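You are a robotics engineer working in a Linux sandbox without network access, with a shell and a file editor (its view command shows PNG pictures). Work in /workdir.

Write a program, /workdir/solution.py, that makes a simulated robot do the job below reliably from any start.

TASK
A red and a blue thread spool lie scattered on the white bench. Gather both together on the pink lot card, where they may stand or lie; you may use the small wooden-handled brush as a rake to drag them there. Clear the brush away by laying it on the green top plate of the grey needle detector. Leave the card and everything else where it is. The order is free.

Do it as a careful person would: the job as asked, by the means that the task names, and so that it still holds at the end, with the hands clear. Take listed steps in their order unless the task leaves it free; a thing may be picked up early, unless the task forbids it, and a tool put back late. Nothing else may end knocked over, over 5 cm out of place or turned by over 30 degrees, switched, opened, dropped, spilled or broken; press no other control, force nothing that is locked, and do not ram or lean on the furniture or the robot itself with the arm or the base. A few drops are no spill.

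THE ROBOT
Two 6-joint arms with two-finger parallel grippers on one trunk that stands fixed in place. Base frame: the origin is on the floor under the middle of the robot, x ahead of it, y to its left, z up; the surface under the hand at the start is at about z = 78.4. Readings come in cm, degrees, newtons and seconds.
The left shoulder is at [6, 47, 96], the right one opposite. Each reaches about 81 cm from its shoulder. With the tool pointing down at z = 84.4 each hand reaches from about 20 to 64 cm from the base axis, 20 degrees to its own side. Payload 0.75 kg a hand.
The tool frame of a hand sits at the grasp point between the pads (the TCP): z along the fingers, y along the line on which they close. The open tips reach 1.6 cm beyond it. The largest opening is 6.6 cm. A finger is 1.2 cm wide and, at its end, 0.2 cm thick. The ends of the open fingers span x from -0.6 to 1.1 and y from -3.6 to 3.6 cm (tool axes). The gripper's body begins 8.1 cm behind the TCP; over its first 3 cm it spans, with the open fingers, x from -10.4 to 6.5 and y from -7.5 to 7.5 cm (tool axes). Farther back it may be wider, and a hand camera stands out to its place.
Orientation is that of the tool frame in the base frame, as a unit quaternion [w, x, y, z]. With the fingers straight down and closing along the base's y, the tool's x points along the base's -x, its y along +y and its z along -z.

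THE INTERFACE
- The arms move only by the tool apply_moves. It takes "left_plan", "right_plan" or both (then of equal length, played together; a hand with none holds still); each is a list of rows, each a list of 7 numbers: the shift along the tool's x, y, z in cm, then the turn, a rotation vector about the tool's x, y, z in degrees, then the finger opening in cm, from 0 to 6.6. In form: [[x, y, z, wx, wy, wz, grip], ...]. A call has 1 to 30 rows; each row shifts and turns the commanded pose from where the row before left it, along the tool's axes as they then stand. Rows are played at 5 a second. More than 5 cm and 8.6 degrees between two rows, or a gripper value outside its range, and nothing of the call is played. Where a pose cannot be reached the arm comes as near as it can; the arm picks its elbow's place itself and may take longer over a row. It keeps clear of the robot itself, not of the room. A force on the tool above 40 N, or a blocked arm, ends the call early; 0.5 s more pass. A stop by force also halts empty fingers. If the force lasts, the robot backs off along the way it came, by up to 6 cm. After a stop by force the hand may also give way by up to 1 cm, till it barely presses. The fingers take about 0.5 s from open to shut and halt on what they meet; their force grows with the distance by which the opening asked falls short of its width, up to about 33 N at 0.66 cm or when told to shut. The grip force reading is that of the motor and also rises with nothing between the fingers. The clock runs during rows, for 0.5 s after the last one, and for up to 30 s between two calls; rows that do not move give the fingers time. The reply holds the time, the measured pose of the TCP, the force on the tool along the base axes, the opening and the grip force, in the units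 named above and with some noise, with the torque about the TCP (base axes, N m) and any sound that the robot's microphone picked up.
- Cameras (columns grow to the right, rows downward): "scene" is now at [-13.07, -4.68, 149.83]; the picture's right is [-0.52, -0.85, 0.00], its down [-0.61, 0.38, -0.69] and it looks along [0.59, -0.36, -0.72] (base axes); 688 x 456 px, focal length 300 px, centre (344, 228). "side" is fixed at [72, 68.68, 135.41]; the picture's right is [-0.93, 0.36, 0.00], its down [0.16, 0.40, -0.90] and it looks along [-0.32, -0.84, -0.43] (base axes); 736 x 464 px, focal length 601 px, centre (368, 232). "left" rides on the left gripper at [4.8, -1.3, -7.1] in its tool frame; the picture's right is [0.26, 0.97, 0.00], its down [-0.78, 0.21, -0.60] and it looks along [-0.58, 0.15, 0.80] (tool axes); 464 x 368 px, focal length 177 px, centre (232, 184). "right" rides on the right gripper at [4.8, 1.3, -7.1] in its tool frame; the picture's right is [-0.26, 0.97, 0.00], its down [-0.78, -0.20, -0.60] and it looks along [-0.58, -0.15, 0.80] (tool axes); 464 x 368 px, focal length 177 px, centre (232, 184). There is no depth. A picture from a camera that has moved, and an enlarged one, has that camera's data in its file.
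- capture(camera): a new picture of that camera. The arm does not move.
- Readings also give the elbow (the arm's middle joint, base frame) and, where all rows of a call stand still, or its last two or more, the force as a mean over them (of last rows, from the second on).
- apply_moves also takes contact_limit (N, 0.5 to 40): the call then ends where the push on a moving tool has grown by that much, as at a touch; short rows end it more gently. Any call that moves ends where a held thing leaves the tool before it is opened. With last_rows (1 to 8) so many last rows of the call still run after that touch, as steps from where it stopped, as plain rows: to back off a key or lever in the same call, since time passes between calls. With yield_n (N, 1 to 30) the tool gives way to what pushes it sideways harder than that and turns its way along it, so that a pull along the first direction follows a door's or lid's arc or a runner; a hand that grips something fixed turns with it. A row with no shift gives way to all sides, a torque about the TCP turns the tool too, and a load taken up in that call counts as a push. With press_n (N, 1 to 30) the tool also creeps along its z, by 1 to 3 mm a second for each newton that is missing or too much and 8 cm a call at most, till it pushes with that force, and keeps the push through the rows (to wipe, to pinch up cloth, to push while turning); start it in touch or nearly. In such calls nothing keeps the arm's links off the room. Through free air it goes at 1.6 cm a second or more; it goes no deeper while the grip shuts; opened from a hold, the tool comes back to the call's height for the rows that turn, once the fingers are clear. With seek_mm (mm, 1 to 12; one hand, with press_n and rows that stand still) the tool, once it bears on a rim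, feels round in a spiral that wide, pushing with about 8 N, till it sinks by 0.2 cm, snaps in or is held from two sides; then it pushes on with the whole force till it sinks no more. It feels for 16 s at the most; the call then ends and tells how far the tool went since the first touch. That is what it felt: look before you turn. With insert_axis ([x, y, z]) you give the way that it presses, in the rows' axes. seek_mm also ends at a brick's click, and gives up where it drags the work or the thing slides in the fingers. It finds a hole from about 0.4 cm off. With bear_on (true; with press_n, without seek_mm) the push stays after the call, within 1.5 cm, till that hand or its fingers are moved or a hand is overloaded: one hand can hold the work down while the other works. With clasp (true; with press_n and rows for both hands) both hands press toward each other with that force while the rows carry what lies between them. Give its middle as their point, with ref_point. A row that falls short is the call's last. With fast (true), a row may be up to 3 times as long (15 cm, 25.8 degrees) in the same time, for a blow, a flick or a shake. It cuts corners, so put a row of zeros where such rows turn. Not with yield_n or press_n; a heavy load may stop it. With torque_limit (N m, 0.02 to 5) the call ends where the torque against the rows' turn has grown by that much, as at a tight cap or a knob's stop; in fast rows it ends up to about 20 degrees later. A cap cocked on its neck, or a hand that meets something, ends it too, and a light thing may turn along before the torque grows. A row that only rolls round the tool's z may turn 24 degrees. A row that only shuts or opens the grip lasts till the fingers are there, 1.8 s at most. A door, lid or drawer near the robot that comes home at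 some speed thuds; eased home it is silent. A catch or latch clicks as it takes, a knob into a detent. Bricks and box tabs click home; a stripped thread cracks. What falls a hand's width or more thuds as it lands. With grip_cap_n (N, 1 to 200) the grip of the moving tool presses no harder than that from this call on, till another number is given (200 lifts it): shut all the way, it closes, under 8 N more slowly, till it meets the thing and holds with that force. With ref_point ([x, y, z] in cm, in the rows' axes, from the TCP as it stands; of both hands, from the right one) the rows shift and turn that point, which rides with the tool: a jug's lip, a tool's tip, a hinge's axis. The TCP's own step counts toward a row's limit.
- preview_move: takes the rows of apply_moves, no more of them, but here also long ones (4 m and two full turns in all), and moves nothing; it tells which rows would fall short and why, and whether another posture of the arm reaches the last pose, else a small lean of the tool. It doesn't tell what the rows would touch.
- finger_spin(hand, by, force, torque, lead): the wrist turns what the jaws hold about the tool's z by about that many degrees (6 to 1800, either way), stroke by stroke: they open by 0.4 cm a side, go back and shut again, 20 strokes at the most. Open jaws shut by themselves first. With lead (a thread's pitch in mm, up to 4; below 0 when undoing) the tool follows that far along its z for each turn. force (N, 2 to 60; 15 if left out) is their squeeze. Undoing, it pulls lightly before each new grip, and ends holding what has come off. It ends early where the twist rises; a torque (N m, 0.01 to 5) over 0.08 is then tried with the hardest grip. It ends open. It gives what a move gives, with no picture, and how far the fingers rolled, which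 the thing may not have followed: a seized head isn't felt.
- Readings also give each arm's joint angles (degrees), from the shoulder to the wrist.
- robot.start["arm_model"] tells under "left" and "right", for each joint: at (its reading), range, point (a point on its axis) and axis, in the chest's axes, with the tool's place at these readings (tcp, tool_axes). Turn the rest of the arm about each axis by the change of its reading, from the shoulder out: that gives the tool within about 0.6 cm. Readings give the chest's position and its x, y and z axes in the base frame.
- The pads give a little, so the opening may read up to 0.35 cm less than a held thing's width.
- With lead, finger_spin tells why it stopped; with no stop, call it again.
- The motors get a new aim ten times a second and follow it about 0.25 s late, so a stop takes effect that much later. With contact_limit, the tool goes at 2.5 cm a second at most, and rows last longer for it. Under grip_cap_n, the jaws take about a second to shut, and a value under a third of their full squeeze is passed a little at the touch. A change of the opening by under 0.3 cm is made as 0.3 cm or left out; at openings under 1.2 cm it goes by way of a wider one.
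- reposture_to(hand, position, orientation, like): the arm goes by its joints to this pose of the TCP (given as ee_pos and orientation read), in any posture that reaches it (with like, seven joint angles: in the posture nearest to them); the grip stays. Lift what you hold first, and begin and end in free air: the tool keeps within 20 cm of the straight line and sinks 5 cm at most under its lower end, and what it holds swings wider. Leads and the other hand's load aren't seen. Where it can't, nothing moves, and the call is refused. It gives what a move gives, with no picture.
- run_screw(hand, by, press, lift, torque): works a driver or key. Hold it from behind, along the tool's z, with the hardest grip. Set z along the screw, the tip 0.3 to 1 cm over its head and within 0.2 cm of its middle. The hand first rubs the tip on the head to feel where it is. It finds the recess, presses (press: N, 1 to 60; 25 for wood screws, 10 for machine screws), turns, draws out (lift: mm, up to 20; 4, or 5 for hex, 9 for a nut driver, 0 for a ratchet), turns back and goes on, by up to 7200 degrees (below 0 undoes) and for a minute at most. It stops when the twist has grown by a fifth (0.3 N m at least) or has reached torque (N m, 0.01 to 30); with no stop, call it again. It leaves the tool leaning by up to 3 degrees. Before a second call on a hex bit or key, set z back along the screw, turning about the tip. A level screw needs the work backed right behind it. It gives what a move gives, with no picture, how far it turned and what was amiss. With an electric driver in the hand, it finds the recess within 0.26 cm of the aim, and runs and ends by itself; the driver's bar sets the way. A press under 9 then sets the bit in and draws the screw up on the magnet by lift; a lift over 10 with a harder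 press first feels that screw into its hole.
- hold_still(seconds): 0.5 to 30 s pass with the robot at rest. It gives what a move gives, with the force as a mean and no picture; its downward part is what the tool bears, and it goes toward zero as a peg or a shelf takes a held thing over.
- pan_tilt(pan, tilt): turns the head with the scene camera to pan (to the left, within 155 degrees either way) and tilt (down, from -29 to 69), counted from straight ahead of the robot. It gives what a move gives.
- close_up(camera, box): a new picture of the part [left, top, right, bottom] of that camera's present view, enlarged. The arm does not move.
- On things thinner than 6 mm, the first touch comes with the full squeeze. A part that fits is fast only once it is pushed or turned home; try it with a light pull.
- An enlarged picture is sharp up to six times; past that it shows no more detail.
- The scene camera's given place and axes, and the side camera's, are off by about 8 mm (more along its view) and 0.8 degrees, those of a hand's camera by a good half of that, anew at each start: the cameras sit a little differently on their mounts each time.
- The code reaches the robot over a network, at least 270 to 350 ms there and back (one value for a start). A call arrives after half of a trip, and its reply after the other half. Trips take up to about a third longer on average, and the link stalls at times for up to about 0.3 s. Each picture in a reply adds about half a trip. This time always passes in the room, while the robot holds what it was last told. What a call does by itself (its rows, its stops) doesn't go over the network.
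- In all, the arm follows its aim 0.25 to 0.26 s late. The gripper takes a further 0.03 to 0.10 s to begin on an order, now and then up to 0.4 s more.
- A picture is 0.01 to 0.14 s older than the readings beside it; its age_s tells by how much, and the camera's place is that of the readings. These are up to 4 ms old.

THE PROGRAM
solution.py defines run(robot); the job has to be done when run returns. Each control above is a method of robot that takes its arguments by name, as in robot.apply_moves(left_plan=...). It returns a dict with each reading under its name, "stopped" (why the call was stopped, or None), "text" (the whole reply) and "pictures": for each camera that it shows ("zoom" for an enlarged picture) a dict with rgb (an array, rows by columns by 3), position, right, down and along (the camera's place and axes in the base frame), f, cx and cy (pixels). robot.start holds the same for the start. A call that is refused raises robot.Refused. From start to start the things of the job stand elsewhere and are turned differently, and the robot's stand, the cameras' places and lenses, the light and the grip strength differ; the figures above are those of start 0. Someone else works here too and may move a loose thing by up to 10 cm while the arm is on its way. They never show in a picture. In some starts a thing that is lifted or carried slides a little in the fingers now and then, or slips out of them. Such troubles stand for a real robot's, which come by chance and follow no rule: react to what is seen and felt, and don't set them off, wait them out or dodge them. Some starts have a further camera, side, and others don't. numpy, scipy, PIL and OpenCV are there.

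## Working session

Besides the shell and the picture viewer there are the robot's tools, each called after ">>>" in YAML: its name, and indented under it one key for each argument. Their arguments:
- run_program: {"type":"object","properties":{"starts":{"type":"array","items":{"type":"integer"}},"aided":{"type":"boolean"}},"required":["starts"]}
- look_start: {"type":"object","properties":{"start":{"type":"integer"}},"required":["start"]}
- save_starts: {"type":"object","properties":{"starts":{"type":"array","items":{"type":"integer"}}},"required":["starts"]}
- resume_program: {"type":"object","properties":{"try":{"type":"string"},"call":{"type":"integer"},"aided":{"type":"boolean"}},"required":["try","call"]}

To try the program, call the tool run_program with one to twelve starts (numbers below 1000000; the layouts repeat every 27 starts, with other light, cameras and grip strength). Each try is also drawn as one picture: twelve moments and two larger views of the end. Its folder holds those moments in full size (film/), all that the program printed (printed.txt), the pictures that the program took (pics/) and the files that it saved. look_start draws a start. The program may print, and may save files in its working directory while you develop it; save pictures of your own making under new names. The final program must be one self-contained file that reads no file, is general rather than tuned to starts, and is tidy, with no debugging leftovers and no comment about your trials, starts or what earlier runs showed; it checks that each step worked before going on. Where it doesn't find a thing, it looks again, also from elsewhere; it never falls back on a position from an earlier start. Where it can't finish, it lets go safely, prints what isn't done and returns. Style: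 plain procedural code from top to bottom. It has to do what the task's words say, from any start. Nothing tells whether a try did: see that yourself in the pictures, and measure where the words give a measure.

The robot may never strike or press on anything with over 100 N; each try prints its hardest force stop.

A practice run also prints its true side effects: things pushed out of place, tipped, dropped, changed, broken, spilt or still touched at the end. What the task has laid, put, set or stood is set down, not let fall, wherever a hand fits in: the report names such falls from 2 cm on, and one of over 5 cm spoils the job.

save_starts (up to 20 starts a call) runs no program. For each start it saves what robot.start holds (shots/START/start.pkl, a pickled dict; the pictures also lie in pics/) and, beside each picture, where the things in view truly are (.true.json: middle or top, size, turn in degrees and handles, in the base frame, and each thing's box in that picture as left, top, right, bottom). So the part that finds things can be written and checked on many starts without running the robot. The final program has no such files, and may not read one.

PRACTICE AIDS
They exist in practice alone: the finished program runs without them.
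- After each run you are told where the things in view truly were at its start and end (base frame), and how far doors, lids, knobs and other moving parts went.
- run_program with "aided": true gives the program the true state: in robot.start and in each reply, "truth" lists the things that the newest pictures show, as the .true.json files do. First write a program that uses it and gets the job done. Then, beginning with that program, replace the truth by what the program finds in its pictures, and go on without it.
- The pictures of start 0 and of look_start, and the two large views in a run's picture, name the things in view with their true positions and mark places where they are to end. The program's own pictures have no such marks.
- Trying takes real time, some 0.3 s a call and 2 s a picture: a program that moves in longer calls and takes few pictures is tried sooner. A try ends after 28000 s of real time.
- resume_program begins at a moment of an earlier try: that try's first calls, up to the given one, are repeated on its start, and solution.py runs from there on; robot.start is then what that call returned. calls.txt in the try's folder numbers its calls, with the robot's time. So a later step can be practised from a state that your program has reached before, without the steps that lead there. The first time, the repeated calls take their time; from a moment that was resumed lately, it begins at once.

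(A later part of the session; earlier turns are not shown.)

```bash
cd /workdir && sed -n 520,1100p solution.py
```

```text
                search(robot, world, camera, missing(world))
            park(robot, world, hand)
            search(robot, world, hand, missing(world))
    map_bench(world, overview)
    for name, thing in world["things"].items():  #DBG
        dbg("  seen", name, thing["rest"], thing["at"].round(1), round(thing["heading"]), "score %.2f z %.1f" % (thing["score"], thing["seen_z"]))  #DBG


# ---------------------------------------------------------------- the map

def map_cells(z):
    cells = lattice(np.arange(MAP_SHAPE[0]) + MAP_CORNER[0], np.arange(MAP_SHAPE[1]) + MAP_CORNER[1], [z])
    return cells.reshape(*MAP_SHAPE[:2], 3)


def map_value(grid, points, z=0.0):
    index = np.moveaxis(points - (*MAP_CORNER, z), -1, 0)[:grid.ndim]
    return ndimage.map_coordinates(grid, index, order=1, mode="nearest")


def map_bench(world, picture):
    """Note the bench's extent and how high the other things on it may stand.

    A thing over a cell can be no higher than the point at which bare bench shows behind it.
    Only the boots are taken to be tall."""
    masks, shape, plate = picture["masks"], picture["value"].shape, world["things"]["plate"]
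    cells = map_cells(world["bench_z"])
    bare = masks["pale"] | masks["pink"]
    labels = ndimage.label(morph(sample(bare & (picture["value"] > 0.7), project(picture, cells)) > 0.5,
                                 cv2.MORPH_OPEN, 3))[0]
    bench = hull_mask(labels.shape, pixels_of(labels == np.bincount(labels[labels > 0], minlength=1).argmax()))
    world["inland"] = ndimage.distance_transform_edt(bench)

    casing = lattice(*[(-h, h) for h in DETECTOR_HALF], (0, -DETECTOR_HEIGHT))
    known = hull_mask(shape, project(picture, plate["at"] + casing @ thing_axes(plate).T))
    for thing in world["things"].values():
        known |= box_mask(picture, thing, 0.3)
    clutter = morph(~(bare | masks["floor"] | morph(known, cv2.MORPH_DILATE, 3)), cv2.MORPH_OPEN, 3)
    clutter = ndimage.binary_fill_holes(morph(clutter, cv2.MORPH_CLOSE, 5)) & morph(clutter, cv2.MORPH_CLOSE, 11)
    columns = cells[:, :, None] + np.arange(18)[:, None] * UP
    heights = np.cumprod(sample(clutter, project(picture, columns)) > 0.5, 2).sum(2) * (world["inland"] > 1.5)
    leather = morph(sample(masks["wood"] & clutter, project(picture, cells)) > 0.5, cv2.MORPH_OPEN, 5)
    labels = ndimage.label(morph(heights > 0, cv2.MORPH_OPEN, 5))[0]
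    boots = np.isin(labels, np.unique(labels[leather & (labels > 0)])) & morph(leather, cv2.MORPH_DILATE, 11)
    heights = np.where(morph(boots, cv2.MORPH_DILATE, 3), heights, np.minimum(heights, 6)).astype(float)
    heights[inset(cells, plate, DETECTOR_HALF) > 0] = DETECTOR_HEIGHT - 0.2
    heights[cells[..., 0] < DECK_FRONT] = DECK_TOP - world["bench_z"]
    world["heights"] = heights


def map_clearance(world, moved):
    """Note the distance from each point over the bench to the nearest thing but the moved one."""
    heights = world["heights"].copy()
    for name in JOBS:
        if name != moved and name in world["things"]:
            points = placed_points(world["things"][name])
            footprint = hull_mask(heights.shape, (points[:, :2] - MAP_CORNER)[:, ::-1])
            heights[footprint] = np.maximum(heights[footprint], points[:, 2].max() - world["bench_z"])
    world["clearance"] = ndimage.distance_transform_edt(np.arange(MAP_SHAPE[2]) >= heights[..., None])


def clearance(world, positions, axes, points):
    """For each pose, the least distance from points that ride with it to anything on the bench."""
    moved = positions[..., None, :] + points @ np.swapaxes(axes, -1, -2)
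    return map_value(world["clearance"], moved, world["bench_z"]).min(-1)


def hand_points(hand, gap):
    """Points on the fingers, the gripper's body, its cameras and the wrist, in tool axes."""
    inner = gap / 2
    half = np.vstack([lattice((-0.5, 0.5), [inner + 0.2], [1.6]), lattice((-0.8, 1.1), [inner + 0.9], [-0.5]),
                      lattice((-1.1, 1.8), [inner + 1.9], [-3]), lattice((-1.4, 2.4), (inner, inner + 3), [-5.5]),
                      lattice((-2, 3.2), (0, 3.7, 7.5), (-8.1, -11)), lattice((-6, -10.4), [2.2], (-8.1, -12)),
                      lattice((-3, 3), [3], (-15, -19, -23)), [(-8, 2.2, -15)]])
    return np.vstack([half, half * (1, -1, 1), lattice([6.2], -SIDE[hand] * np.array([0.5, 2.3]), (-7, -8.3))])


# ---------------------------------------------------------------- planning

def grips(thing):
    """The ways to hold a thing: hand, lean, the tool's yaw and the TCP's place from the thing's own."""
    if thing["kind"] == "brush":
        leans = (0, 20, 35, 40, 45, 50)
        wood = turned(RESTS["brush"][thing["rest"]][0]) @ (0, 0, 0.8)
        on_side = abs(wood[1]) > 0.1
        holds = [(180, (2.6, 0, max(wood[2], -0.4)), 2.8 if on_side else 3.2, 0.0),
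                 (0, (-2.8, wood[1], wood[2]), 1.8 if on_side else 2.8, 0.5)]
    elif thing["rest"] == "lying":
        leans, holds = (0, 10, 20, 30, 40, 50), [(turn, (0, 0, 0), 2.5, 0.0) for turn in (0, 180)]
    else:
        leans, holds = (0, 10, 20, 30, 40, 50), [(0, (0, 0, 0.6), 2.5, 0.0)]
    for hand in HANDS:
        for lean in leans:
            sin, cos = np.sin(np.radians(lean)), np.cos(np.radians(lean))
            for turn, aim, width, cost in holds:
                spare = rest_height(thing) + aim[2] - 0.5 - 0.5 * sin
                short = np.clip(1.6 - spare / cos, 0.0, 1.6)
                yield {"hand": hand, "lean": lean, "turn": turn, "width": width,
                       "offset": aim - short * tool_axes(turn, lean)[:, 2],
                       "way_out": -turned((0, min(lean - 18, 0), 0))[:, 2], "release": min(width + 2.6, OPEN),
                       "cost": cost + abs(lean - 18) / 50 + 0.25 * max(lean - 45, 0)}


def grip_pose(grip, at, heading):
    """The TCP's pose while it holds a thing that has this middle and heading."""
    x, y, z = grip["offset"]
    return (at + x * direction(heading) + y * direction(heading + 90.0) + z * UP,
            tool_axes(heading + grip["turn"], grip["lean"]))


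def beyond(value, easy, limit):
    """A cost that rises from 0 at easy to 4 at the limit, and is infinite past it."""
    share = np.maximum((value - easy) / (limit - easy), 0)
    return np.where(share > 1, np.inf, 4 * share**2)


def posture_cost(world, hand, position, axes):
    angles, wrist = joint_angles(hand, position + world["shift"][hand], axes)
    twist = np.maximum(np.abs(angles[..., 4]), np.abs(angles[..., 6]))
    return (beyond(np.linalg.norm(wrist, axis=-1), 57.0, 60.2) + beyond(np.hypot(wrist[..., 0], wrist[..., 1]), 22, 12)
            + beyond(twist, 145, 168) + twist / 300 + beyond(angles[..., 5], 105, 120)
            + beyond(angles[..., 5], 15, 4))


def pose_costs(world, thing, grip, places, headings, gap):
    """The cost of holding the thing at rest at each of these places and headings."""
    position, axes = grip_pose(grip, places, headings)
    cost = posture_cost(world, grip["hand"], position, axes)
    ok = np.isfinite(cost)
    position, axes, points = position[ok], axes[ok], hand_points(grip["hand"], gap)
    worst, room = cost[ok], clearance(world, position, axes, points)
    for away in (position + 10 * axes @ grip["way_out"], position + 4 * UP):
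        worst = np.maximum(worst, posture_cost(world, grip["hand"], away, axes))
        room = np.minimum(room, clearance(world, away, axes, points))
    cost[ok] = worst + 2 * beyond(room, 3.0, 0.3)
    return cost


def margins(thing, sheet, places, headings):
    """How far the whole thing would lie inside the card or plate."""
    points = places[:, None] + body_points(thing) @ np.swapaxes(turned(np.outer(headings, UP)), -1, -2)
    return inset(points, sheet).min(1)


def in_place(world, name):
    thing, sheet = world["things"].get(name), world["things"].get(GOAL[name])
    if not thing or not sheet:
        return False
    margin = margins(thing, sheet, thing["at"][None], [thing["heading"]])[0]
    return margin > (-1.0 if name == "brush" else 0.3)


def with_headings(places):
    return np.repeat(places, len(HEADINGS), 0), np.tile(HEADINGS, len(places))


def goal_poses(world, name):
    """Places and headings on the thing's goal, each with a cost."""
    thing, sheet = world["things"][name], world["things"][GOAL[name]]
    if name == "brush":
        local = lattice(np.arange(-14, 15, 2), np.arange(-4, 4.1, 0.5), [rest_height(thing)])
    else:
        local = lattice(np.arange(-4.2, 4.3, 0.6), (-1.2, -0.6, 0, 0.6, 1.2), [rest_height(thing)])
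    places, headings = with_headings(sheet["at"] + local @ thing_axes(sheet).T)
    margin = margins(thing, sheet, places, headings)
    if name == "brush":
        cost = 2 * beyond(margin, 4.0, 0.0)
    else:
        cost = beyond(margin, 2.4, 0.8) + np.repeat(0.5 * (np.abs(local[:, 0]) - 2.4)**2, len(HEADINGS))
    points = body_points(thing)
    room = clearance(world, places, turned(np.outer(headings, UP)), points[points[:, 2] > 0])
    cost = cost + beyond(room, 2.0, 0.4)
    return places[cost < 10], headings[cost < 10], cost[cost < 10]


def stopover_poses(world, name):
    """Free places on the bench where the thing can be set down to be taken with another grip."""
    thing = world["things"][name]
    places = lattice(np.arange(26, 56, 4), np.arange(-60, 61, 4), [world["bench_z"] + rest_height(thing)])
    size = HALF[thing["kind"]].max()
    free = ((map_value(world["inland"], places) > size + 4)
            & (map_value(world["clearance"], places, places[0, 2]) > size + 3))
    if "card" in world["things"]:
        free &= inset(places, world["things"]["card"]) < -size - 1
    places, headings = with_headings(places[free])
    return places, headings, np.linalg.norm(places - thing["at"], axis=1) / 40


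def failures(world, name):
    """The hands and leans that have failed on the thing where it is now."""
    at = world["things"][name]["at"]
    return [(grip["hand"], grip["lean"]) for place, grip in world["failed"] if np.linalg.norm(place - at) < 2]


def plan_move(world, name):
    """The cheapest way to bring the thing to its goal, or to a stopover from which that is easy."""
    thing = world["things"][name]
    map_clearance(world, name)
    round_ = thing["kind"] == "spool" and thing["rest"] == "upright"
    skews = HEADINGS - thing["heading"] if round_ else np.array([0.0, -8.0, 8.0])
    goals, options = goal_poses(world, name), []
    for grip in grips(thing):
        take = pose_costs(world, thing, grip, np.tile(thing["at"], (len(skews), 1)), thing["heading"] + skews, OPEN)
        take += (0 if round_ else np.abs(skews) / 8) + 1.5 * failures(world, name).count((grip["hand"], grip["lean"]))
        put = goals[2] + pose_costs(world, thing, grip, goals[0], goals[1], grip["release"])
        options.append((dict(grip, skew=skews[take.argmin()]), take.min() + grip["cost"], put))

    def cheapest(poses, put_costs, onto):
        plans = [{"cost": take + put.min(), "grip": grip, "onto": onto,
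                  "at": poses[0][put.argmin()], "heading": poses[1][put.argmin()]}
                 for (grip, take, _), put in zip(options, put_costs) if len(put)]
        return min(plans, key=lambda plan: plan["cost"], default={"cost": np.inf})

    plan = cheapest(goals, [put for _, _, put in options], GOAL[name])
    least = min(grip["cost"] + put.min(initial=np.inf) for grip, _, put in options)
    if plan["cost"] > least + 5:
        stops = stopover_poses(world, name)
        there = [pose_costs(world, thing, grip, stops[0], stops[1], OPEN) for grip, _, _ in options]
        onward = np.min([cost + grip["cost"] + put.min(initial=np.inf)
                         for cost, (grip, _, put) in zip(there, options)], 0)
        if round_:
            onward = np.repeat(onward.reshape(-1, len(HEADINGS)).min(1), len(HEADINGS))
        stopover = cheapest(stops, [cost + stops[2] + onward + 4 for cost in there], None)
        plan = min(plan, stopover, key=lambda option: option["cost"])
    return plan if np.isfinite(plan["cost"]) else None


def carrying_path(world, thing, grip, start, end):
    """Poses from one (position, yaw) to another that keep the held thing low but clear of all else."""
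    hand = grip["hand"]
    share = np.linspace(0, 1, 4 + int(np.linalg.norm(end[0] - start[0]) / 2.5))
    line = start[0] + np.outer(share, end[0] - start[0])
    outward = np.degrees(np.arctan2(*(line - SHOULDER[hand]).T[1::-1]))
    yaws = outward + np.interp(share, (0, 1), (wrapped(start[1] - outward[0]), wrapped(end[1] - outward[-1])))
    axes = tool_axes(yaws, grip["lean"])
    held = (body_points(thing) - grip["offset"]) @ tool_axes(grip["turn"], grip["lean"])
    points = np.vstack([hand_points(hand, grip["width"]), held])
    levels = min(start[0][2], end[0][2]) + np.arange(22.0)
    trials = line[:, None] * (1, 1, 0) + levels[:, None] * UP
    room = clearance(world, trials - world["shift"][hand], axes[:, None], points)
    heights = levels[(room >= np.minimum(room.max(1, keepdims=True), 2.8)).argmax(1)]
    heights[[0, -1]] = start[0][2], end[0][2]
    apart = np.linalg.norm((line[:, None] - line)[..., :2], axis=-1)
    line[1:-1, 2] = (heights - 1.2 * apart).max(1)[1:-1]
    return list(zip(line, axes))


# ---------------------------------------------------------------- moving

def sag(hand, position):
    """By how much the tool may hang below its command while it rises."""
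    return SAG_PER_CM * np.linalg.norm((position - SHOULDER[hand])[:2]) * UP


def steps_between(start, end, step):
    """Evenly spaced poses after one pose up to another, each within one row of the last."""
    turn = Rotation.from_matrix(start[1].T @ end[1]).as_rotvec(degrees=True)
    count = 1 + int(max(np.linalg.norm(end[0] - start[0]) / step, np.linalg.norm(turn) / 7))
    return [(start[0] + share * (end[0] - start[0]), start[1] @ turned(share * turn))
            for share in np.arange(1, count + 1) / count]


def play_rows(robot, world, hand, track):
    """Play one row for each pose. False if the arm was stopped or cannot take the last pose."""
    for first in range(0, len(track), 12):
        rows = []
        for position, axes in track[first:first + 12]:
            aim, aim_axes = world["aim"][hand]
            turn = Rotation.from_matrix(aim_axes.T @ axes).as_rotvec(degrees=True)
            rows.append([float(v) for v in (*(aim_axes.T @ (position - aim)), *turn, world["grip"][hand])])
            world["aim"][hand] = position, axes
        world["reading"] = robot.apply_moves(**{hand + "_plan": rows})
        if world["reading"]["stopped"]:
            dbg("    stop:", world["reading"]["stopped"], world["reading"][hand + "_wrist_force"], hand_pose(world, hand)[0])  #DBG
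            world["aim"][hand] = hand_pose(world, hand)
            return False
        if "out of reach" in world["reading"]["text"]:
            dbg("    stop: short", [l for l in world["reading"]["text"].split("\n") if "out of reach" in l], np.round(world["reading"][hand + "_joint angles"]))  #DBG
            world["aim"][hand] = hand_pose(world, hand)
            if not swing(robot, world, hand, position, axes):
                return False
    return True


def play(robot, world, hand, poses, step=2.5):
    """Command the tool along these poses: by rows, but by the joints where the wrist is nearly straight."""
    last, track = world["aim"][hand], []
    for pose in poses:
        for next_pose in steps_between(last, pose, step):
            before, after = joint_angles(hand, *last)[0], joint_angles(hand, *next_pose)[0]
            last = next_pose
            if np.abs(after - before).max() < np.clip(after[5], 1.0, 14.0):
                track.append(next_pose)
            elif play_rows(robot, world, hand, track) and swing(robot, world, hand, *next_pose):
                dbg("    swung", after.round())  #DBG
                track = []
            else:
                return False
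    return play_rows(robot, world, hand, track)


def steer(robot, world, hand, position, axes=None, step=2.0, **options):
    """Move the command by as much as the tool is read to be off this pose."""
    (aim, aim_axes), (now, now_axes) = world["aim"][hand], hand_pose(world, hand)
    target = aim + position - now, aim_axes if axes is None else axes @ now_axes.T @ aim_axes
    return play(robot, world, hand, [target, target], step, **options)


def set_fingers(robot, world, hand, *gaps):
    """Open or shut the fingers through these openings; give the opening that they reach."""
    world["grip"][hand] = gaps[-1]
    rows = [[0, 0, 0, 0, 0, 0, float(gap)] for gap in gaps + gaps[-1:] * 3]
    world["reading"] = robot.apply_moves(**{hand + "_plan": rows})
    return world["reading"][hand + "_finger_gap"]


def swing(robot, world, hand, position, axes):
    """Go to a pose through free air, by the joints. False if the arm did not get there."""
    x, y, z, w = Rotation.from_matrix(axes).as_quat().tolist()
    try:
        world["reading"] = robot.reposture_to(hand=hand, position=position.tolist(), orientation=[w, x, y, z],
                                              like=joint_angles(hand, position, axes)[0].tolist())
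    except robot.Refused as refusal:
        print(f"The {hand} arm could not move: {refusal}")
        return False
    world["aim"][hand] = hand_pose(world, hand) if world["reading"]["stopped"] else (position, axes)
    return not world["reading"]["stopped"]


def raised(world, hand, position, axes):
    """The pose that results when the shoulder lifts the whole arm above everything on the bench."""
    hinge = direction(-SIDE[hand] * joint_angles(hand, position, axes)[0][0] - 90.0)
    for angle in range(0, 42, 2):
        lift = turned(angle * hinge)
        lifted = SHOULDER[hand] + lift @ (position - SHOULDER[hand])
        if lifted[2] > world["bench_z"] + 24:
            break
    return lifted, lift @ axes


def park(robot, world, hand, place=PARKS[0]):
    """Lift the arm and take it out of the head camera's view."""
    if hand_pose(world, hand)[0][2] < world["bench_z"] + 20:
        swing(robot, world, hand, *raised(world, hand, *hand_pose(world, hand)))
    pose = np.multiply(place, (1, SIDE[hand], 1)), tool_axes(0.0, 0.0)
    return swing(robot, world, hand, *pose) or play(robot, world, hand, [pose])


def calibrate(robot, world, hand):
    """Once for each hand, find from its fingertips where its camera really sits."""
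    if hand not in world["mount_error"]:
        picture = take_picture(robot, world, hand)
        error = find_mount_error(picture, *hand_pose(world, hand), world["reading"][hand + "_finger_gap"])
        dbg("    mount", error)  #DBG
        if error is not None:
            world["mount_error"][hand] = error


def holding(world, grip):
    return abs(world["reading"][grip["hand"] + "_finger_gap"] - grip["width"] + 0.2) < 0.9


def let_go(robot, world, hand, gap=OPEN):
    """Open the fingers gently, lift them a little and draw them back along themselves."""
    now = world["reading"][hand + "_finger_gap"]
    set_fingers(robot, world, hand, min(now + 0.3, OPEN), min(now + 0.8, OPEN), max(gap, min(now + 1.5, OPEN)))
    aim, axes = world["aim"][hand]
    lifted = aim + sag(hand, aim)
    play(robot, world, hand, [(lifted, axes), (lifted - 9 * axes[:, 2], axes)], 1.5)


def pick_up(robot, world, name, grip):
    """Close in on the thing by the hand camera and grip it. Gives its middle and heading, or None."""
    hand, thing = grip["hand"], world["things"][name]
    seen = dict(thing, at=thing["at"] + world["shift"][hand])
    position, axes = grip_pose(grip, seen["at"], thing["heading"] + grip["skew"])
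    hover = position + 10 * axes @ grip["way_out"]
    if not (swing(robot, world, hand, *raised(world, hand, hover, axes))
            and swing(robot, world, hand, hover + 3 * UP, axes)):
        return None
    world["grip"][hand] = OPEN
    steer(robot, world, hand, hover, axes)
    set_fingers(robot, world, hand, OPEN)
    allowed = 3.5 + len(failures(world, name))
    for look, stand_off in enumerate((7.0, 4.5, 0.0) if name == "brush" else (6.5, 4.0, 2.0, 0.0)):
        calibrate(robot, world, hand)
        last, seen = seen, look_closely(robot, world, hand, name, seen["at"], 1.5 if look else 4.0, seen)
        dbg("    look", seen and (seen["rest"], seen["at"].round(2), round(seen["heading"]), round(seen["score"], 2)), "tcp", hand_pose(world, hand)[0])  #DBG
        if not seen or seen["rest"] != thing["rest"] or np.linalg.norm(seen["at"] - last["at"]) > allowed:
            print(f"The {name} is not where it was seen.")
            steer(robot, world, hand, hand_pose(world, hand)[0] + 6 * UP)
            return None
        if thing["kind"] == "spool" and thing["rest"] == "upright":
            seen["heading"] = thing["heading"]
        elif thing["kind"] == "spool":
            seen["heading"] = thing["heading"] + wrapped(2 * (seen["heading"] - thing["heading"])) / 2
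        position, axes = grip_pose(grip, seen["at"], seen["heading"] + grip["skew"])
        if (abs(wrapped(seen["heading"] - thing["heading"])) > 15
                or not steer(robot, world, hand, position + stand_off * axes @ grip["way_out"], axes, 0.7)):
            print(f"The way to the {name} is not clear.")
            let_go(robot, world, hand)
            return None
    for _ in range(3):
        dbg("    off", ((hand_pose(world, hand)[0] - position) @ axes).round(2))  #DBG
        if np.linalg.norm(hand_pose(world, hand)[0] - position) > 0.25:
            steer(robot, world, hand, position)
        else:  #DBG
            break  #DBG
    world["shift"][hand] = np.clip(seen["at"] - thing["at"], -3, 3)
    set_fingers(robot, world, hand, grip["width"] + 1.6, grip["width"] + 0.8, grip["width"], 0.0)
    dbg("    gap", world["reading"][hand + "_finger_gap"], "shift", world["shift"][hand].round(2), np.round(world["reading"][hand + "_joint angles"]))  #DBG
    if not holding(world, grip):
        print(f"The fingers missed the {name}.")
        let_go(robot, world, hand)
        return None
    return seen["at"] + hand_pose(world, hand)[0] - position, seen["heading"] + grip["skew"]


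def lower(robot, world, hand, position, axes):
    """Bring what is held down toward this pose, until the hand stops sinking because the thing bears.

    Joint friction also holds the hand still, but only while the command is yet above it."""
    for _ in range(50):
        (aim, aim_axes), (before, before_axes) = world["aim"][hand], hand_pose(world, hand)
        height, step = before[2] - position[2], np.clip(sag(hand, position)[2] / 8, 0.25, 0.4)
        if height > 1.8:
            drop = np.clip(aim[2] - position[2] - 2.0, 0.4, 1.0 + max(aim[2] - before[2], 0.0))
            target = aim + (position - before) * (1, 1, 0) - drop * UP, axes @ before_axes.T @ aim_axes
        else:
            target = aim - step * UP, aim_axes
        if not play(robot, world, hand, [target], 0.7):
            return
        now = hand_pose(world, hand)[0]
        pressing = now[2] - target[0][2]
        dbg("     low %.1f" % (target[0][2] - position[2]), (now - position).round(2), world["reading"][hand + "_wrist_force"][2], world["reading"][hand + "_finger_gap"])  #DBG
        resisted = before[2] - now[2] < step / 3 or world["reading"][hand + "_wrist_force"][2] > 12
        if resisted and pressing > (-0.6 if height < 0.6 else 0.4) or pressing > 1.3 or height < -3.0:
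            break
    play(robot, world, hand, [(target[0] + (step + max(pressing, 0.0)) * UP, target[1])])


def carry(robot, world, thing, grip, at, heading):
    """Carry the held thing to just above a place and heading. False if it did not get there."""
    hand = grip["hand"]
    position, axes = hand_pose(world, hand)
    start = position + 2.0 * UP, np.degrees(np.arctan2(-axes[0, 1], axes[1, 1]))
    end = grip_pose(grip, at, heading)[0] + 3.5 * UP, heading + grip["turn"]
    path = carrying_path(world, thing, grip, start, end)
    dbg("    path z", np.round([p[2] - position[2] for p, _ in path]))  #DBG
    arrived = play(robot, world, hand, [(position + sag(hand, position), axes) for position, axes in path])
    dbg("    carried", (hand_pose(world, hand)[0] - end[0]).round(1), world["reading"][hand + "_finger_gap"], np.round(world["reading"][hand + "_joint angles"]))  #DBG
    return arrived and np.linalg.norm((hand_pose(world, hand)[0] - end[0])[:2]) < 2.5


def put_down(robot, world, name, plan, taken):
    """Set the held thing down at its planned place, or else where it was taken. True if as planned."""
    grip, thing, hand = plan["grip"], world["things"][name], plan["grip"]["hand"]
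    at, heading = plan["at"] + world["shift"][hand], plan["heading"]
    arrived = carry(robot, world, thing, grip, at, heading)
    if set_fingers(robot, world, hand, 0.0) < 0.5:
        print(f"The {name} slipped from the fingers.")
        steer(robot, world, hand, hand_pose(world, hand)[0] + 8 * UP)
        return False
    if not arrived:
        print(f"The way with the {name} is blocked.")
        at, heading = taken
        carry(robot, world, thing, grip, at, heading)
    elif plan["onto"] == "card":
        card = world["things"]["card"]
        expected = dict(card, at=card["at"] + world["shift"][hand])
        seen = look_closely(robot, world, hand, "card", expected["at"], 3.0, expected)
        dbg("    sheet", seen and ((seen["at"] - expected["at"]).round(1), round(wrapped(seen["heading"] - card["heading"])), round(seen["score"], 2)))  #DBG
        if seen and np.linalg.norm(seen["at"] - expected["at"]) < 3.0:
            turn = wrapped(2 * (seen["heading"] - card["heading"])) / 2
            at = seen["at"] + turned(turn * UP) @ (plan["at"] - card["at"])
    lower(robot, world, hand, *grip_pose(grip, at, heading))
    let_go(robot, world, hand, grip["release"])
    world["last_seen"][name] = at - world["shift"][hand]
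    return arrived


# ---------------------------------------------------------------- the job

def run(robot):
    world = {"reading": robot.start, "bench_z": ROUGH_BENCH_Z, "things": {}, "last_seen": {}, "failed": [],
             "mount": {}, "mount_error": {}, "grip": {hand: OPEN for hand in HANDS},
             "shift": {hand: np.zeros(3) for hand in HANDS}}
    world["aim"] = {hand: hand_pose(world, hand) for hand in HANDS}
    for hand in HANDS:
        calibrate(robot, world, hand)
        park(robot, world, hand)
        calibrate(robot, world, hand)
    if not find_bench(robot, world):
        print("Not done: the needle detector was not found, and nothing was moved.")
        return

    survey(robot, world)
    for _ in range(MAX_ROUNDS):
        waiting = [name for name in JOBS if name in world["things"] and GOAL[name] in world["things"]
                   and not in_place(world, name)]
        waiting.sort(key=lambda name: len(failures(world, name)) // 3)
        plans = ((name, plan_move(world, name)) for name in waiting)
        name, plan = next(((name, plan) for name, plan in plans if plan), (None, None))
        if not plan:
            break
        grip = plan["grip"]
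        print(f"Moving the {name} onto the {plan['onto'] or 'bench'} with the {grip['hand']} hand.")
        dbg("   ", {k: (np.round(v, 1).tolist() if not isinstance(v, str) else v) for k, v in grip.items()}, plan["at"].round(1), plan["heading"], "cost %.1f" % plan["cost"], "t", world["reading"]["time"])  #DBG
        taken = pick_up(robot, world, name, grip)
        if not (taken and put_down(robot, world, name, plan, taken)):
            world["failed"].append((world["things"][name]["at"], grip))
        park(robot, world, grip["hand"])
        survey(robot, world)

    undone = [name for name in JOBS if not in_place(world, name)]
    for name in undone:
        print(f"Not done: the {name} is not seen on the {GOAL[name]}.")
    if not undone:
        print("Done: both spools are on the card and the brush lies on the plate.")
```

```bash
cd /workdir && cat runs/013_start15/log.txt | cut -c1-260 | head -90; ls runs/013_start15 | head -20
```

```text
    mount [-0.64 -0.41 -0.59]
    mount [-0.71 -0.19  0.71]
  seen plate upright [ 78.1 -26.6  86.1] 85 score 1.00 z 86.0
  seen brush upright [ 35.7 -26.5  79.4] -123 score 1.00 z 79.2
  seen card upright [45.3 -4.3 78. ] 177 score 1.00 z 78.4
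  seen red spool upright [35.2 -2.8 80.1] 177 score 0.95 z 79.6
  seen blue spool upright [52.1 16.8 80.1] 17 score 0.93 z 79.5
Moving the brush onto the plate with the right hand.
    {'hand': 'right', 'lean': 40, 'turn': 180, 'width': 3.2, 'offset': [2.6, 0.0, 0.8], 'way_out': [-0.0, -0.0, -1.0], 'release': 5.8, 'cost': 0.4, 'skew': 0.0} [ 77.1 -38.5  87.5] -160.0 cost 5.2 t 5.0
    look ('upright', ([ 38.51, -26.98,  80.62]), -130, (0.99)) tcp [ 31.16 -33.88  88.11]
    look None tcp [ 33.36 -32.63  86.41]
The brush is not where it was seen.
    swung [  14.  -11.    0.  150.   74.   23. -101.]
  seen plate upright [ 78.1 -26.6  86.1] 85 score 1.00 z 86.0
  seen brush upright [ 42.6 -29.1  79.4] -129 score 1.00 z 79.2
  seen card upright [45.3 -4.3 78. ] 177 score 1.00 z 78.6
  seen red spool upright [35.2 -2.8 80.1] 177 score 0.95 z 79.7
  seen blue spool upright [52.1 16.8 80.1] 17 score 0.93 z 79.5
Moving the brush onto the plate with the right hand.
    {'hand': 'right', 'lean': 45, 'turn': 180, 'width': 3.2, 'offset': [2.6, 0.0, 0.8], 'way_out': [-0.0, -0.0, -1.0], 'release': 5.8, 'cost': 0.5, 'skew': 0.0} [ 77.3 -36.5  87.5] -150.0 cost 4.3 t 27.6
    look ('upright', ([ 45.66, -30.39,  80.72]), -136, (0.94)) tcp [ 36.92 -36.59  87.66]
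The brush is not where it was seen.
  seen plate upright [ 78.1 -26.6  86.1] 85 score 1.00 z 86.0
  seen brush upright [ 42.6 -29.1  79.4] -129 score 1.00 z 79.1
  seen card upright [45.3 -4.3 78. ] 177 score 1.00 z 78.5
  seen red spool upright [35.2 -2.8 80.1] 177 score 0.95 z 79.6
  seen blue spool upright [52.1 16.8 80.1] 16 score 0.93 z 79.5
Moving the brush onto the plate with the right hand.
    {'hand': 'right', 'lean': 40, 'turn': 180, 'width': 3.2, 'offset': [2.6, 0.0, 0.8], 'way_out': [-0.0, -0.0, -1.0], 'release': 5.8, 'cost': 0.4, 'skew': 0.0} [ 77.1 -38.5  87.5] -160.0 cost 4.5 t 44.4
    look ('upright', ([ 45.3 , -29.97,  80.6 ]), -136, (0.99)) tcp [ 37.33 -36.03  88.2 ]
    look ('upright', ([ 45.18, -30.07,  80.34]), -136, (1.0)) tcp [ 39.73 -35.04  86.28]
    look ('upright', ([ 45.12, -30.23,  80.25]), -136, (1.0)) tcp [ 41.27 -34.03  84.63]
    off [-0.06  0.08 -0.02]
    gap 3.1 shift [ 2.55 -1.13  0.89] [  12.   17.    0.  135.  111.   21. -138.]
    path z [ 2.  2.  2.  2.  2.  3.  6.  8.  9.  9. 10. 10. 10. 10. 10. 10. 10. 12.]
    swung [  12.    9.    0.  134.   85.   20. -110.]
    stop: short ['right hand out of reach, approached as far as the arm can: row 8 (row 8: the arm is stretched; short by 0.8 cm and 0.0 degrees)'] [  2.  63.   0.  15.  13.  65. -20.]
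The right arm could not move: it found no way there; nothing moved
    carried [-0.8  0.2  2.5] 3.1 [  2.  63.   0.  15.  13.  65. -20.]
The way with the brush is blocked.
    path z [  2.  -0.  -3.  -4.  -4.  -4.  -4.  -6.  -6.  -6.  -6.  -8. -10. -11. -11. -11. -11. -11.]
    stop: short ['right hand out of reach, approached as far as the arm can: row 1 (row 1: the arm is stretched; short by 1.1 cm and 0.0 degrees)'] [  2.  63.   0.  14.  13.  66. -19.]
    carried [31.1 -8.1 10.3] 3.1 [  2.  53.   0.  34.  14.  59. -22.]
     low 12.8 [ 0.21 -0.15 12.47] -5.1 3.1
     low 11.5 [-0.04  0.13 12.21] 4.9 3.1
     low 10.5 [-0.05  0.03 11.26] 3.8 3.1
     low 9.5 [ 0.14  0.07 10.48] 6.6 3.1
     low 8.5 [0.03 0.09 9.5 ] 5.8 3.1
     low 7.5 [ 0.08 -0.19  8.46] 5.4 3.1
     low 6.5 [-0.02  0.05  7.39] 5.6 3.1
     low 5.5 [0.03 0.04 6.5 ] 4.9 3.1
     low 4.5 [0.07 0.01 5.47] 5.1 3.1
     low 3.5 [-0.02  0.07  4.41] 4.8 3.1
     low 2.5 [-0.02  0.01  3.43] 4.1 3.1
     low 2.0 [ 0.01 -0.02  2.97] 4.8 3.1
     low 1.6 [ 0.02 -0.08  2.43] 4.3 3.1
     low 1.2 [ 0.07 -0.03  2.02] 5.5 3.1
     low 0.8 [0.1  0.01 1.62] 4.6 3.1
     low 0.5 [ 0.09 -0.1   1.42] 4.7 3.1
     low 0.2 [ 0.05 -0.1   1.05] 4.7 3.1
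     low -0.1 [ 0.04 -0.15  0.69] 5.2 3.1
     low -0.4 [ 0.09 -0.14  0.53] 6.9 3.1
     low -0.7 [ 0.22 -0.08  0.51] 9.9 3.1
  seen plate upright [ 78.1 -26.6  86.1] 85 score 1.00 z 86.0
  seen brush upright [ 42.2 -29.4  79.4] -129 score 1.00 z 79.2
  seen card upright [45.3 -4.3 78. ] 177 score 1.00 z 78.4
  seen red spool upright [35.2 -2.8 80.1] 177 score 0.95 z 79.6
  seen blue spool upright [52.1 16.8 80.1] 17 score 0.93 z 79.5
Moving the brush onto the plate with the right hand.
    {'hand': 'right', 'lean': 50, 'turn': 180, 'width': 3.2, 'offset': [2.6, 0.0, 0.8], 'way_out': [-0.0, -0.0, -1.0], 'release': 5.8, 'cost': 1.9, 'skew': 0.0} [ 77.1 -38.5  87.5] -160.0 cost 6.2 t 123.7
    look ('upright', ([ 45.67, -30.77,  80.89]), -136, (1.0)) tcp [ 38.77 -38.48  87.69]
    look ('upright', ([ 45.34, -31.  ,  80.54]), -137, (1.0)) tcp [ 39.91 -36.27  86.31]
    look ('upright', ([ 45.33, -31.22,  80.32]), -137, (1.0)) tcp [ 40.33 -35.33  83.87]
    off [ 0.09 -0.11  0.1 ]
    gap 3.11 shift [ 3.   -1.84  0.96] [   8.   21.    0.  139.  128.   35. -159.]
    path z [ 2.  2.  2.  2.  2.  4.  7.  9.  9.  9. 10. 10. 10. 10. 10. 10. 10. 12.]
    carried [-0.2  0.2  2.9] 3.1 [  1.  53.   0.  38.  22.  44. -29.]
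     low 5.5 [ 0.06 -0.08  4.37] 5.6 3.1
     low 3.4 [ 0.01 -0.08  2.72] 5.4 3.1
     low 2.0 [ 0.   -0.07  1.3 ] 5.2 3.1
     low 1.6 [-0.02 -0.07  0.91] 4.9 3.1
     low 1.2 [-0.06 -0.08  0.49] 6.0 3.1
     low 0.8 [-0.03 -0.08  0.32] 5.9 3.1
     low 0.4 [ 0.09 -0.06  0.11] 7.1 3.1
     low -0.0 [ 0.17 -0.06  0.1 ] 8.1 3.1
  seen plate upright [ 78.1 -26.6  86.1] 85 score 1.00 z 85.9
  seen brush upright [ 78.6 -38.4  87.5] -157 score 1.00 z 87.4
  seen card upright [45.3 -4.3 78. ] 177 score 1.00 z 78.4
  seen red spool upright [35.2 -2.8 80.1] 177 score 0.95 z 79.6
  seen blue spool upright [52.1 16.8 80.1] 15 score 0.93 z 79.5
calls.txt
film
film.png
log.txt
looks.pkl
pics
printed.txt
solution.py
```

```bash
cd /workdir && cat runs/013_start22/log.txt | cut -c1-260 | head -50; cat dev/rs.py; cat dev/ed.py
```

```text
    mount [-0.15 -0.08  0.71]
    mount [-0.04 -0.   -0.07]
  seen plate upright [ 76.1 -57.   85.9] 50 score 1.00 z 85.1
  seen brush upright [ 51.3 -44.9  79.2] -178 score 0.99 z 78.8
  seen card upright [ 46.7 -21.1  77.8] 62 score 1.00 z 77.5
  seen red spool upright [ 66.1 -18.8  80. ] 170 score 0.93 z 78.8
  seen blue spool upright [ 56.2 -11.7  80. ] 175 score 0.92 z 78.8
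Moving the brush onto the plate with the right hand.
    {'hand': 'right', 'lean': 20, 'turn': 180, 'width': 3.2, 'offset': [2.6, 0.0, 0.8], 'way_out': [-0.0, -0.0, -1.0], 'release': 5.8, 'cost': 0.0, 'skew': 0.0} [ 68.4 -66.2  87.3] 170.0 cost 3.6 t 4.0
    look ('upright', ([ 53.43, -44.67,  79.29]), -177, (0.99)) tcp [ 45.71 -45.2   89.88]
    look None tcp [ 47.85 -44.94  86.17]
The brush is not where it was seen.
  seen plate upright [ 76.1 -57.   85.9] 50 score 1.00 z 85.1
  seen brush upright [ 52.9 -38.1  79.2] -173 score 0.99 z 78.8
  seen card upright [ 46.7 -21.1  77.8] 62 score 1.00 z 77.4
  seen red spool upright [ 66.1 -18.9  80. ] 170 score 0.92 z 78.8
  seen blue spool upright [ 56.2 -11.7  80. ] 173 score 0.91 z 78.8
Moving the brush onto the plate with the right hand.
    {'hand': 'right', 'lean': 20, 'turn': 180, 'width': 3.2, 'offset': [2.6, 0.0, 0.8], 'way_out': [-0.0, -0.0, -1.0], 'release': 5.8, 'cost': 0.0, 'skew': 0.0} [ 68.4 -66.2  87.3] 170.0 cost 3.7 t 26.3
    look ('upright', ([ 55.11, -37.59,  79.27]), -172, (1.0)) tcp [ 47.35 -38.68  89.82]
    look ('upright', ([ 54.93, -37.51,  79.23]), -172, (1.0)) tcp [ 49.54 -38.3   86.08]
    look ('upright', ([ 54.87, -37.45,  79.2 ]), -172, (1.0)) tcp [ 50.82 -38.21  84.31]
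    off [ 0.01  0.   -0.05]
    gap 3.08 shift [ 1.98  0.67 -0.02] [ 12.  27.   0. 108.  -2.  25.   5.]
    path z [ 2.  2.  3.  3.  6.  8.  9.  9.  9. 10. 10. 10. 10. 10. 10. 10. 12.]
    swung [-17.  58.  -0.  18.   2.  84.  -7.]
    carried [-0.1  0.2  2.7] 3.08 [-17.  60.   0.  17.   2.  86.  -7.]
    stop: stopped in row 3 (right hand): the force on the tool passed its limit at 40 N (the readings are from after the stop); the commanded pose is now the measured one [23.3, -7.1, 2.3] [ 67.64 -65.05  89.46]
  seen plate upright [ 76.1 -57.   85.9] 50 score 1.00 z 85.1
  seen brush upright [ 68.2 -64.9  87.3] 173 score 0.99 z 87.2
  seen card upright [ 46.7 -21.1  77.8] 62 score 1.00 z 77.4
  seen red spool upright [ 66.1 -18.8  80. ] 171 score 0.92 z 78.8
  seen blue spool upright [ 56.2 -11.7  80. ] 174 score 0.92 z 78.8
Moving the red spool onto the card with the right hand.
    {'hand': 'right', 'lean': 40, 'turn': 0, 'width': 2.5, 'offset': [0.0, 0.0, 0.6], 'way_out': [-0.0, -0.0, -1.0], 'release': 5.1, 'cost': 0.4, 'skew': -151.2} [ 47.8 -19.   80. ] 10.0 cost 0.8 t 66.0
    look ('upright', ([ 68.92, -17.55,  80.07]), 171, (0.94)) tcp [ 62.15 -20.35  88.43]
    look ('upright', ([ 68.66, -17.63,  80.11]), 171, (0.96)) tcp [ 64.8  -18.93  85.39]
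    look ('upright', ([ 68.54, -17.63,  80.13]), 171, (0.94)) tcp [ 66.03 -18.36  83.57]
    look ('upright', ([ 68.44, -17.66,  80.1 ]), 171, (0.91)) tcp [ 67.46 -17.95  82.26]
    off [ 0.06  0.03 -0.14]
    gap 2.12 shift [2.37 1.19 0.13] [26. 57.  0. 55. -8. 28. 12.]
    path z [2. 2. 2. 2. 2. 2. 2. 2. 2. 2. 4.]
    carried [-0.1 -0.5  0.9] 2.12 [ 40.  27.   0. 103. -49.  24.  71.]
    sheet (([-0.8,  0.5, -0. ]), 1, (1.0))
     low 3.5 [0.29 0.26 3.28] 4.5 2.12
     low 2.3 [-0.18  0.09  2.05] 3.2 2.12
     low 1.9 [-0.34 -0.06  1.38] 4.7 2.12
     low 1.5 [-0.34 -0.18  0.97] 6.9 2.12
     low 1.1 [-0.32 -0.21  0.63] 6.3 2.12
     low 0.7 [-0.31 -0.19  0.24] 5.7 2.12
import sys,glob,re
for d in sorted(glob.glob('runs/%s_*'%sys.argv[1]),key=lambda x:int(x.split('start')[1])):
    out=[]
    L=open(d+'/log.txt').read().split('\n')
    for i,l in enumerate(L):
        if l.startswith('Moving'):
            m=re.match(r"Moving the (.*) onto the (\w+) with the (\w)",l); n=L[i+1]
            out.append('\n  %s>%s %s l%s t%s c%s'%(m[1].split()[0],m[2],m[3],re.search(r"'lean': (\d+)",n)[1],re.search(r"'turn': (-?\d+)",n)[1],re.search(r"cost ([\d.]+)",n)[1]))
        elif l.startswith('    gap'): out.append('g'+l.split()[1])
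        elif l.startswith('    carried'): out.append('car'+l[13:].split(']')[0].split()[-1])
        elif l.startswith('    sheet') and '1.0)' not in l[-7:]: out.append(re.sub(r'[\s()]+','',l))
        elif l.startswith('     low') and not L[i+1].startswith('     low'): out.append(re.sub(r'\s+',' ',l))
        elif l.startswith('    stop') or 'None' in l and not l.startswith('    {') or (l and l[0]!=' '): out.append('!'+l.strip()[:70] if not l.startswith('Done') else 'DONE')
        elif l.startswith('  seen') and ('upright' not in l or float(re.search(r'score ([\d.]+)',l)[1])<0.8): out.append('?'+l.strip())
    print(d[5:],' '.join(out))
s=open('solution.py').read()
def rep(a,b,n=1):
    global s
    assert s.count(a)==n,(s.count(a),a)
    s=s.replace(a,b)
def fn(name,text):
    global s
    a=s.index('\ndef '+name+'(')+1; b=s.find('\n\n\n',a)
    s=s[:a]+text.strip('\n')+(s[b:] if b>0 else '\n')
def save():
    compile(s,'solution.py','exec'); open('solution.py','w').write(s)
```

```bash
cd /workdir && grep -v "seen \(plate\|card\|red\|blue\)" runs/013_start20/log.txt | cut -c1-240 | head -120
```

```text
    mount [-0.26 -0.23  0.41]
    mount [-0.19 -0.75  0.83]
  seen brush upright [ 41.  -55.   79.4] -86 score 1.00 z 79.3
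Moving the brush onto the plate with the right hand.
    {'hand': 'right', 'lean': 50, 'turn': 180, 'width': 3.2, 'offset': [2.6, 0.0, 0.8], 'way_out': [-0.0, -0.0, -1.0], 'release': 5.8, 'cost': 1.9, 'skew': 0.0} [ 80.8 -46.3  87.5] -180.0 cost 6.0 t 4.0
    look ('upright', ([ 40.18, -53.74,  79.57]), -87, (0.99)) tcp [ 41.75 -65.19  86.75]
    look None tcp [ 40.35 -61.67  83.73]
The brush is not where it was seen.
  seen brush upright [ 48.3 -54.1  79.4] -93 score 1.00 z 79.3
Moving the brush onto the plate with the right hand.
    {'hand': 'right', 'lean': 45, 'turn': 0, 'width': 2.8, 'offset': [-2.8, 0.0, 0.8], 'way_out': [-0.0, -0.0, -1.0], 'release': 5.4, 'cost': 1.0, 'skew': 0.0} [ 80.8 -46.3  87.5] 0.0 cost 6.3 t 27.5
    look ('upright', ([ 46.03, -54.23,  78.43]), -95, (0.88)) tcp [ 48.65 -44.18  87.27]
    look ('upright', ([ 46.13, -54.33,  78.48]), -96, (1.0)) tcp [ 47.12 -46.23  84.43]
    look ('upright', ([ 46.25, -54.35,  78.57]), -96, (1.0)) tcp [ 46.73 -48.43  82.47]
    off [-0.01  0.11 -0.05]
    gap 2.73 shift [-2.03 -0.27 -0.84] [ 13.  38.   0. 100. -46.  68. 137.]
    path z [ 2.  2.  4.  6.  6.  8. 10. 10. 10. 10. 10. 10. 10. 10. 10. 12.]
    swung [  3.  39.   0.  67. -21.  32.  29.]
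    swung [  2.  43.   0.  60. -10.  33.  14.]
    carried [-0.3  0.1  2.9] 2.32 [ 1. 47.  0. 50. -1. 39.  1.]
     low 5.5 [0.15 0.01 4.94] 7.0 2.32
     low 3.9 [0.01 0.04 3.42] 4.2 2.31
     low 2.4 [-0.11  0.04  1.91] 6.8 2.31
     low 2.0 [-0.11  0.02  1.12] 5.6 2.31
     low 1.6 [-0.02  0.03  0.93] 6.1 2.31
     low 1.2 [-0.   -0.    0.69] 6.1 2.31
     low 0.8 [0.02 0.01 0.39] 5.9 2.31
     low 0.4 [-0.   -0.    0.02] 7.6 2.31
     low -0.0 [-0.01 -0.01 -0.41] 6.6 2.31
     low -0.4 [ 0.03 -0.01 -0.48] 8.0 2.31
  seen brush on its back [ 73.1 -47.   87.5] 180 score 0.93 z 88.9
Moving the brush onto the plate with the right hand.
    {'hand': 'right', 'lean': 45, 'turn': 180, 'width': 3.2, 'offset': [3.6, -0.0, 0.6], 'way_out': [-0.0, -0.0, -1.0], 'release': 5.8, 'cost': 0.5, 'skew': 0.0} [ 80.4 -36.3  87.5] -150.0 cost 6.7 t 87.6
    look ('on its back', ([ 72.48, -46.65,  86.61]), 179, (0.74)) tcp [ 60.63 -47.37  94.79]
    look None tcp [ 63.58 -46.66  91.4 ]
The brush is not where it was seen.
  seen brush on its back [ 73.1 -47.   87.5] 180 score 0.94 z 88.9
Moving the brush onto the plate with the right hand.
    {'hand': 'right', 'lean': 40, 'turn': 180, 'width': 3.2, 'offset': [3.5, -0.0, 0.6], 'way_out': [-0.0, -0.0, -1.0], 'release': 5.8, 'cost': 0.4, 'skew': 0.0} [ 80.8 -46.3  87.5] -180.0 cost 6.9 t 109.7
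    look ('on its back', ([ 71.48, -46.48,  86.9 ]), 179, (0.77)) tcp [ 61.33 -47.3   95.43]
    look None tcp [ 63.27 -46.59  92.22]
The brush is not where it was seen.
  seen brush on its back [ 73.1 -47.   87.5] 180 score 0.93 z 88.9
Moving the brush onto the plate with the right hand.
    {'hand': 'right', 'lean': 45, 'turn': 180, 'width': 3.2, 'offset': [3.6, -0.0, 0.6], 'way_out': [-0.0, -0.0, -1.0], 'release': 5.8, 'cost': 0.5, 'skew': 0.0} [ 80.4 -36.3  87.5] -150.0 cost 8.2 t 130.8
    look ('on its back', ([ 72.41, -46.65,  86.64]), 179, (0.75)) tcp [ 60.61 -47.13  94.74]
    look None tcp [ 63.38 -46.76  91.59]
The brush is not where it was seen.
  seen brush on its back [ 73.1 -47.   87.5] 180 score 0.93 z 88.9
Moving the red spool onto the card with the right hand.
    {'hand': 'right', 'lean': 20, 'turn': 0, 'width': 2.5, 'offset': [0.0, 0.0, 0.6], 'way_out': [-0.0, -0.0, -1.0], 'release': 5.1, 'cost': 0.0, 'skew': -119.6} [ 47.2 -23.5  80.2] 30.0 cost 0.1 t 152.7
    look ('upright', ([ 35.74, -13.97,  78.91]), 170, (0.96)) tcp [ 32.83 -16.91  89.72]
    look ('upright', ([ 36.01, -13.99,  78.98]), 170, (0.96)) tcp [ 33.9  -16.06  85.1 ]
    look ('upright', ([ 36.07, -13.97,  79.05]), 170, (0.96)) tcp [ 35.1  -15.05  83.39]
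    look ('upright', ([ 36.16, -13.97,  79.09]), 170, (0.97)) tcp [ 35.74 -14.57  81.48]
    off [-0.03  0.05  0.  ]
    gap 2.09 shift [-0.69  0.29 -1.08] [ 47.  25.   0. 114.   2.  22.  -5.]
    path z [2. 2. 2. 2. 2. 2. 2. 2. 3.]
    carried [-0.7 -0.3  1.3] 1.98 [ 31.  21.   0. 107.  -0.  34.   1.]
    sheet (([-0.7,  0.1,  0.1]), -2, (1.0))
     low 3.7 [0.57 0.23 3.47] 6.4 1.98
     low 2.5 [0.03 0.03 2.26] 6.1 1.98
     low 2.0 [-0.07  0.16  1.84] 5.4 1.98
     low 1.6 [-0.14  0.08  1.44] 5.8 1.98
     low 1.3 [-0.16  0.07  1.02] 6.7 1.98
     low 0.9 [-0.07 -0.06  0.63] 5.6 1.98
     low 0.6 [-0.01 -0.01  0.38] 5.5 1.98
     low 0.2 [ 0.   -0.09 -0.01] 4.9 1.98
     low -0.1 [ 0.04 -0.04 -0.22] 8.4 1.98
     low -0.5 [ 0.2   0.04 -0.28] 10.2 1.98
  seen brush on its back [ 73.1 -47.   87.5] 180 score 0.93 z 88.9
Moving the blue spool onto the card with the right hand.
    {'hand': 'right', 'lean': 20, 'turn': 0, 'width': 2.5, 'offset': [0.0, 0.0, 0.6], 'way_out': [-0.0, -0.0, -1.0], 'release': 5.1, 'cost': 0.0, 'skew': 45.9} [ 49.5 -27.7  80.2] -50.0 cost 0.4 t 202.5
    look ('upright', ([46.65,  1.19, 78.94]), 4, (0.93)) tcp [44.84 -1.44 89.31]
    look ('upright', ([46.81,  1.13, 79.07]), 4, (0.95)) tcp [45.02 -0.92 85.2 ]
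    look ('upright', ([46.93,  1.15, 79.1 ]), 4, (0.95)) tcp [45.85  0.15 83.47]
    look ('upright', ([47.  ,  1.18, 79.17]), 4, (0.9)) tcp [46.36  0.72 81.57]
    off [0.1  0.01 0.02]
    gap 2.09 shift [-0.61  0.46 -1.  ] [50. 55.  0. 54.  0. 51. -1.]
    path z [2. 2. 4. 6. 6. 6. 6. 4. 2. 5. 7. 7. 7. 7. 4.]
    carried [-0.2  0.   2.8] 2.09 [ 33.  29.   0.  90. -22.  61.  94.]
    sheet (([-0.8, -0.3,  0.3]), -3, (1.0))
     low 4.8 [0.04 0.03 4.44] 4.7 2.09
     low 3.4 [-0.03  0.06  3.32] 5.4 2.09
     low 2.3 [-0.01  0.08  2.06] 5.0 2.09
     low 1.9 [-0.01 -0.09  1.73] 4.7 2.09
     low 1.6 [-0.01 -0.14  1.31] 5.1 2.09
     low 1.2 [ 0.01 -0.07  1.07] 5.0 2.09
     low 0.9 [-0.03 -0.14  0.63] 4.4 2.09
     low 0.5 [-0.03 -0.1   0.31] 5.7 2.09
     low 0.2 [-0.01 -0.12 -0.  ] 5.1 2.09
     low -0.2 [ 0.01 -0.1  -0.29] 6.6 2.09
     low -0.5 [ 0.08 -0.11 -0.3 ] 12.0 2.09
  seen brush on its back [ 73.1 -47.   87.5] 180 score 0.93 z 88.9
Moving the brush onto the plate with the right hand.
    {'hand': 'right', 'lean': 50, 'turn': 180, 'width': 3.2, 'offset': [3.7, -0.0, 0.5], 'way_out': [-0.0, -0.0, -1.0], 'release': 5.8, 'cost': 1.9, 'skew': -8.0} [ 80.4 -36.3  87.5] -150.0 cost 9.6 t 257.1
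    look ('on its back', ([ 73.08, -47.54,  86.87]), 175, (0.65)) tcp [ 61.61 -44.94  93.78]
    look None tcp [ 63.81 -45.63  91.35]
The brush is not where it was seen.
  seen brush on its back [ 73.1 -47.   87.5] 180 score 0.93 z 88.9
Moving the brush onto the plate with the right hand.
    {'hand': 'right', 'lean': 40, 'turn': 180, 'width': 3.2, 'offset': [3.5, -0.0, 0.6], 'way_out': [-0.0, -0.0, -1.0], 'release': 5.8, 'cost': 0.4, 'skew': 0.0} [ 80.8 -46.3  87.5] -180.0 cost 9.6 t 279.1
    look ('on its back', ([ 71.4 , -46.45,  86.83]), 179, (0.76)) tcp [ 62.87 -46.59  95.29]
    look ('on its back', ([ 71.75, -46.58,  86.94]), 178, (0.7)) tcp [ 63.32 -46.43  92.68]
    look None tcp [ 65.07 -46.4   90.48]
The brush is not where it was seen.
  seen brush on its back [ 73.1 -47.   87.5] 180 score 0.93 z 88.9
Moving the brush onto the plate with the right hand.
    {'hand': 'right', 'lean': 45, 'turn': 180, 'width': 3.2, 'offset': [3.6, -0.0, 0.6], 'way_out': [-0.0, -0.0, -1.0], 'release': 5.8, 'cost': 0.5, 'skew': 0.0} [ 80.8 -46.3  87.5] -180.0 cost 9.9 t 304.0
    look ('on its back', ([ 71.83, -46.61,  86.88]), 178, (0.71)) tcp [ 62.06 -46.43  94.46]
    look None tcp [ 62.93 -46.7   91.88]
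The brush is not where it was seen.
  seen brush on its back [ 73.1 -47.   87.5] 180 score 0.93 z 88.9
Moving the brush onto the plate with the right hand.
    {'hand': 'right', 'lean': 35, 'turn': 180, 'width': 3.2, 'offset': [3.4, -0.0, 0.7], 'way_out': [-0.0, -0.0, -1.0], 'release': 5.8, 'cost': 0.3, 'skew': 0.0} [ 80.3 -46.3  87.5] -180.0 cost 10.9 t 325.7
    look ('on its back', ([ 70.92, -46.31,  86.82]), 179, (0.81)) tcp [ 63.63 -46.55  95.87]
    look ('on its back', ([ 71.44, -46.47,  86.93]), 179, (0.77)) tcp [ 63.53 -46.49  93.24]
    look None tcp [ 65.15 -46.29  90.72]
The brush is not where it was seen.
  seen brush on its back [ 73.1 -47.   87.5] 180 score 0.94 z 88.9
```

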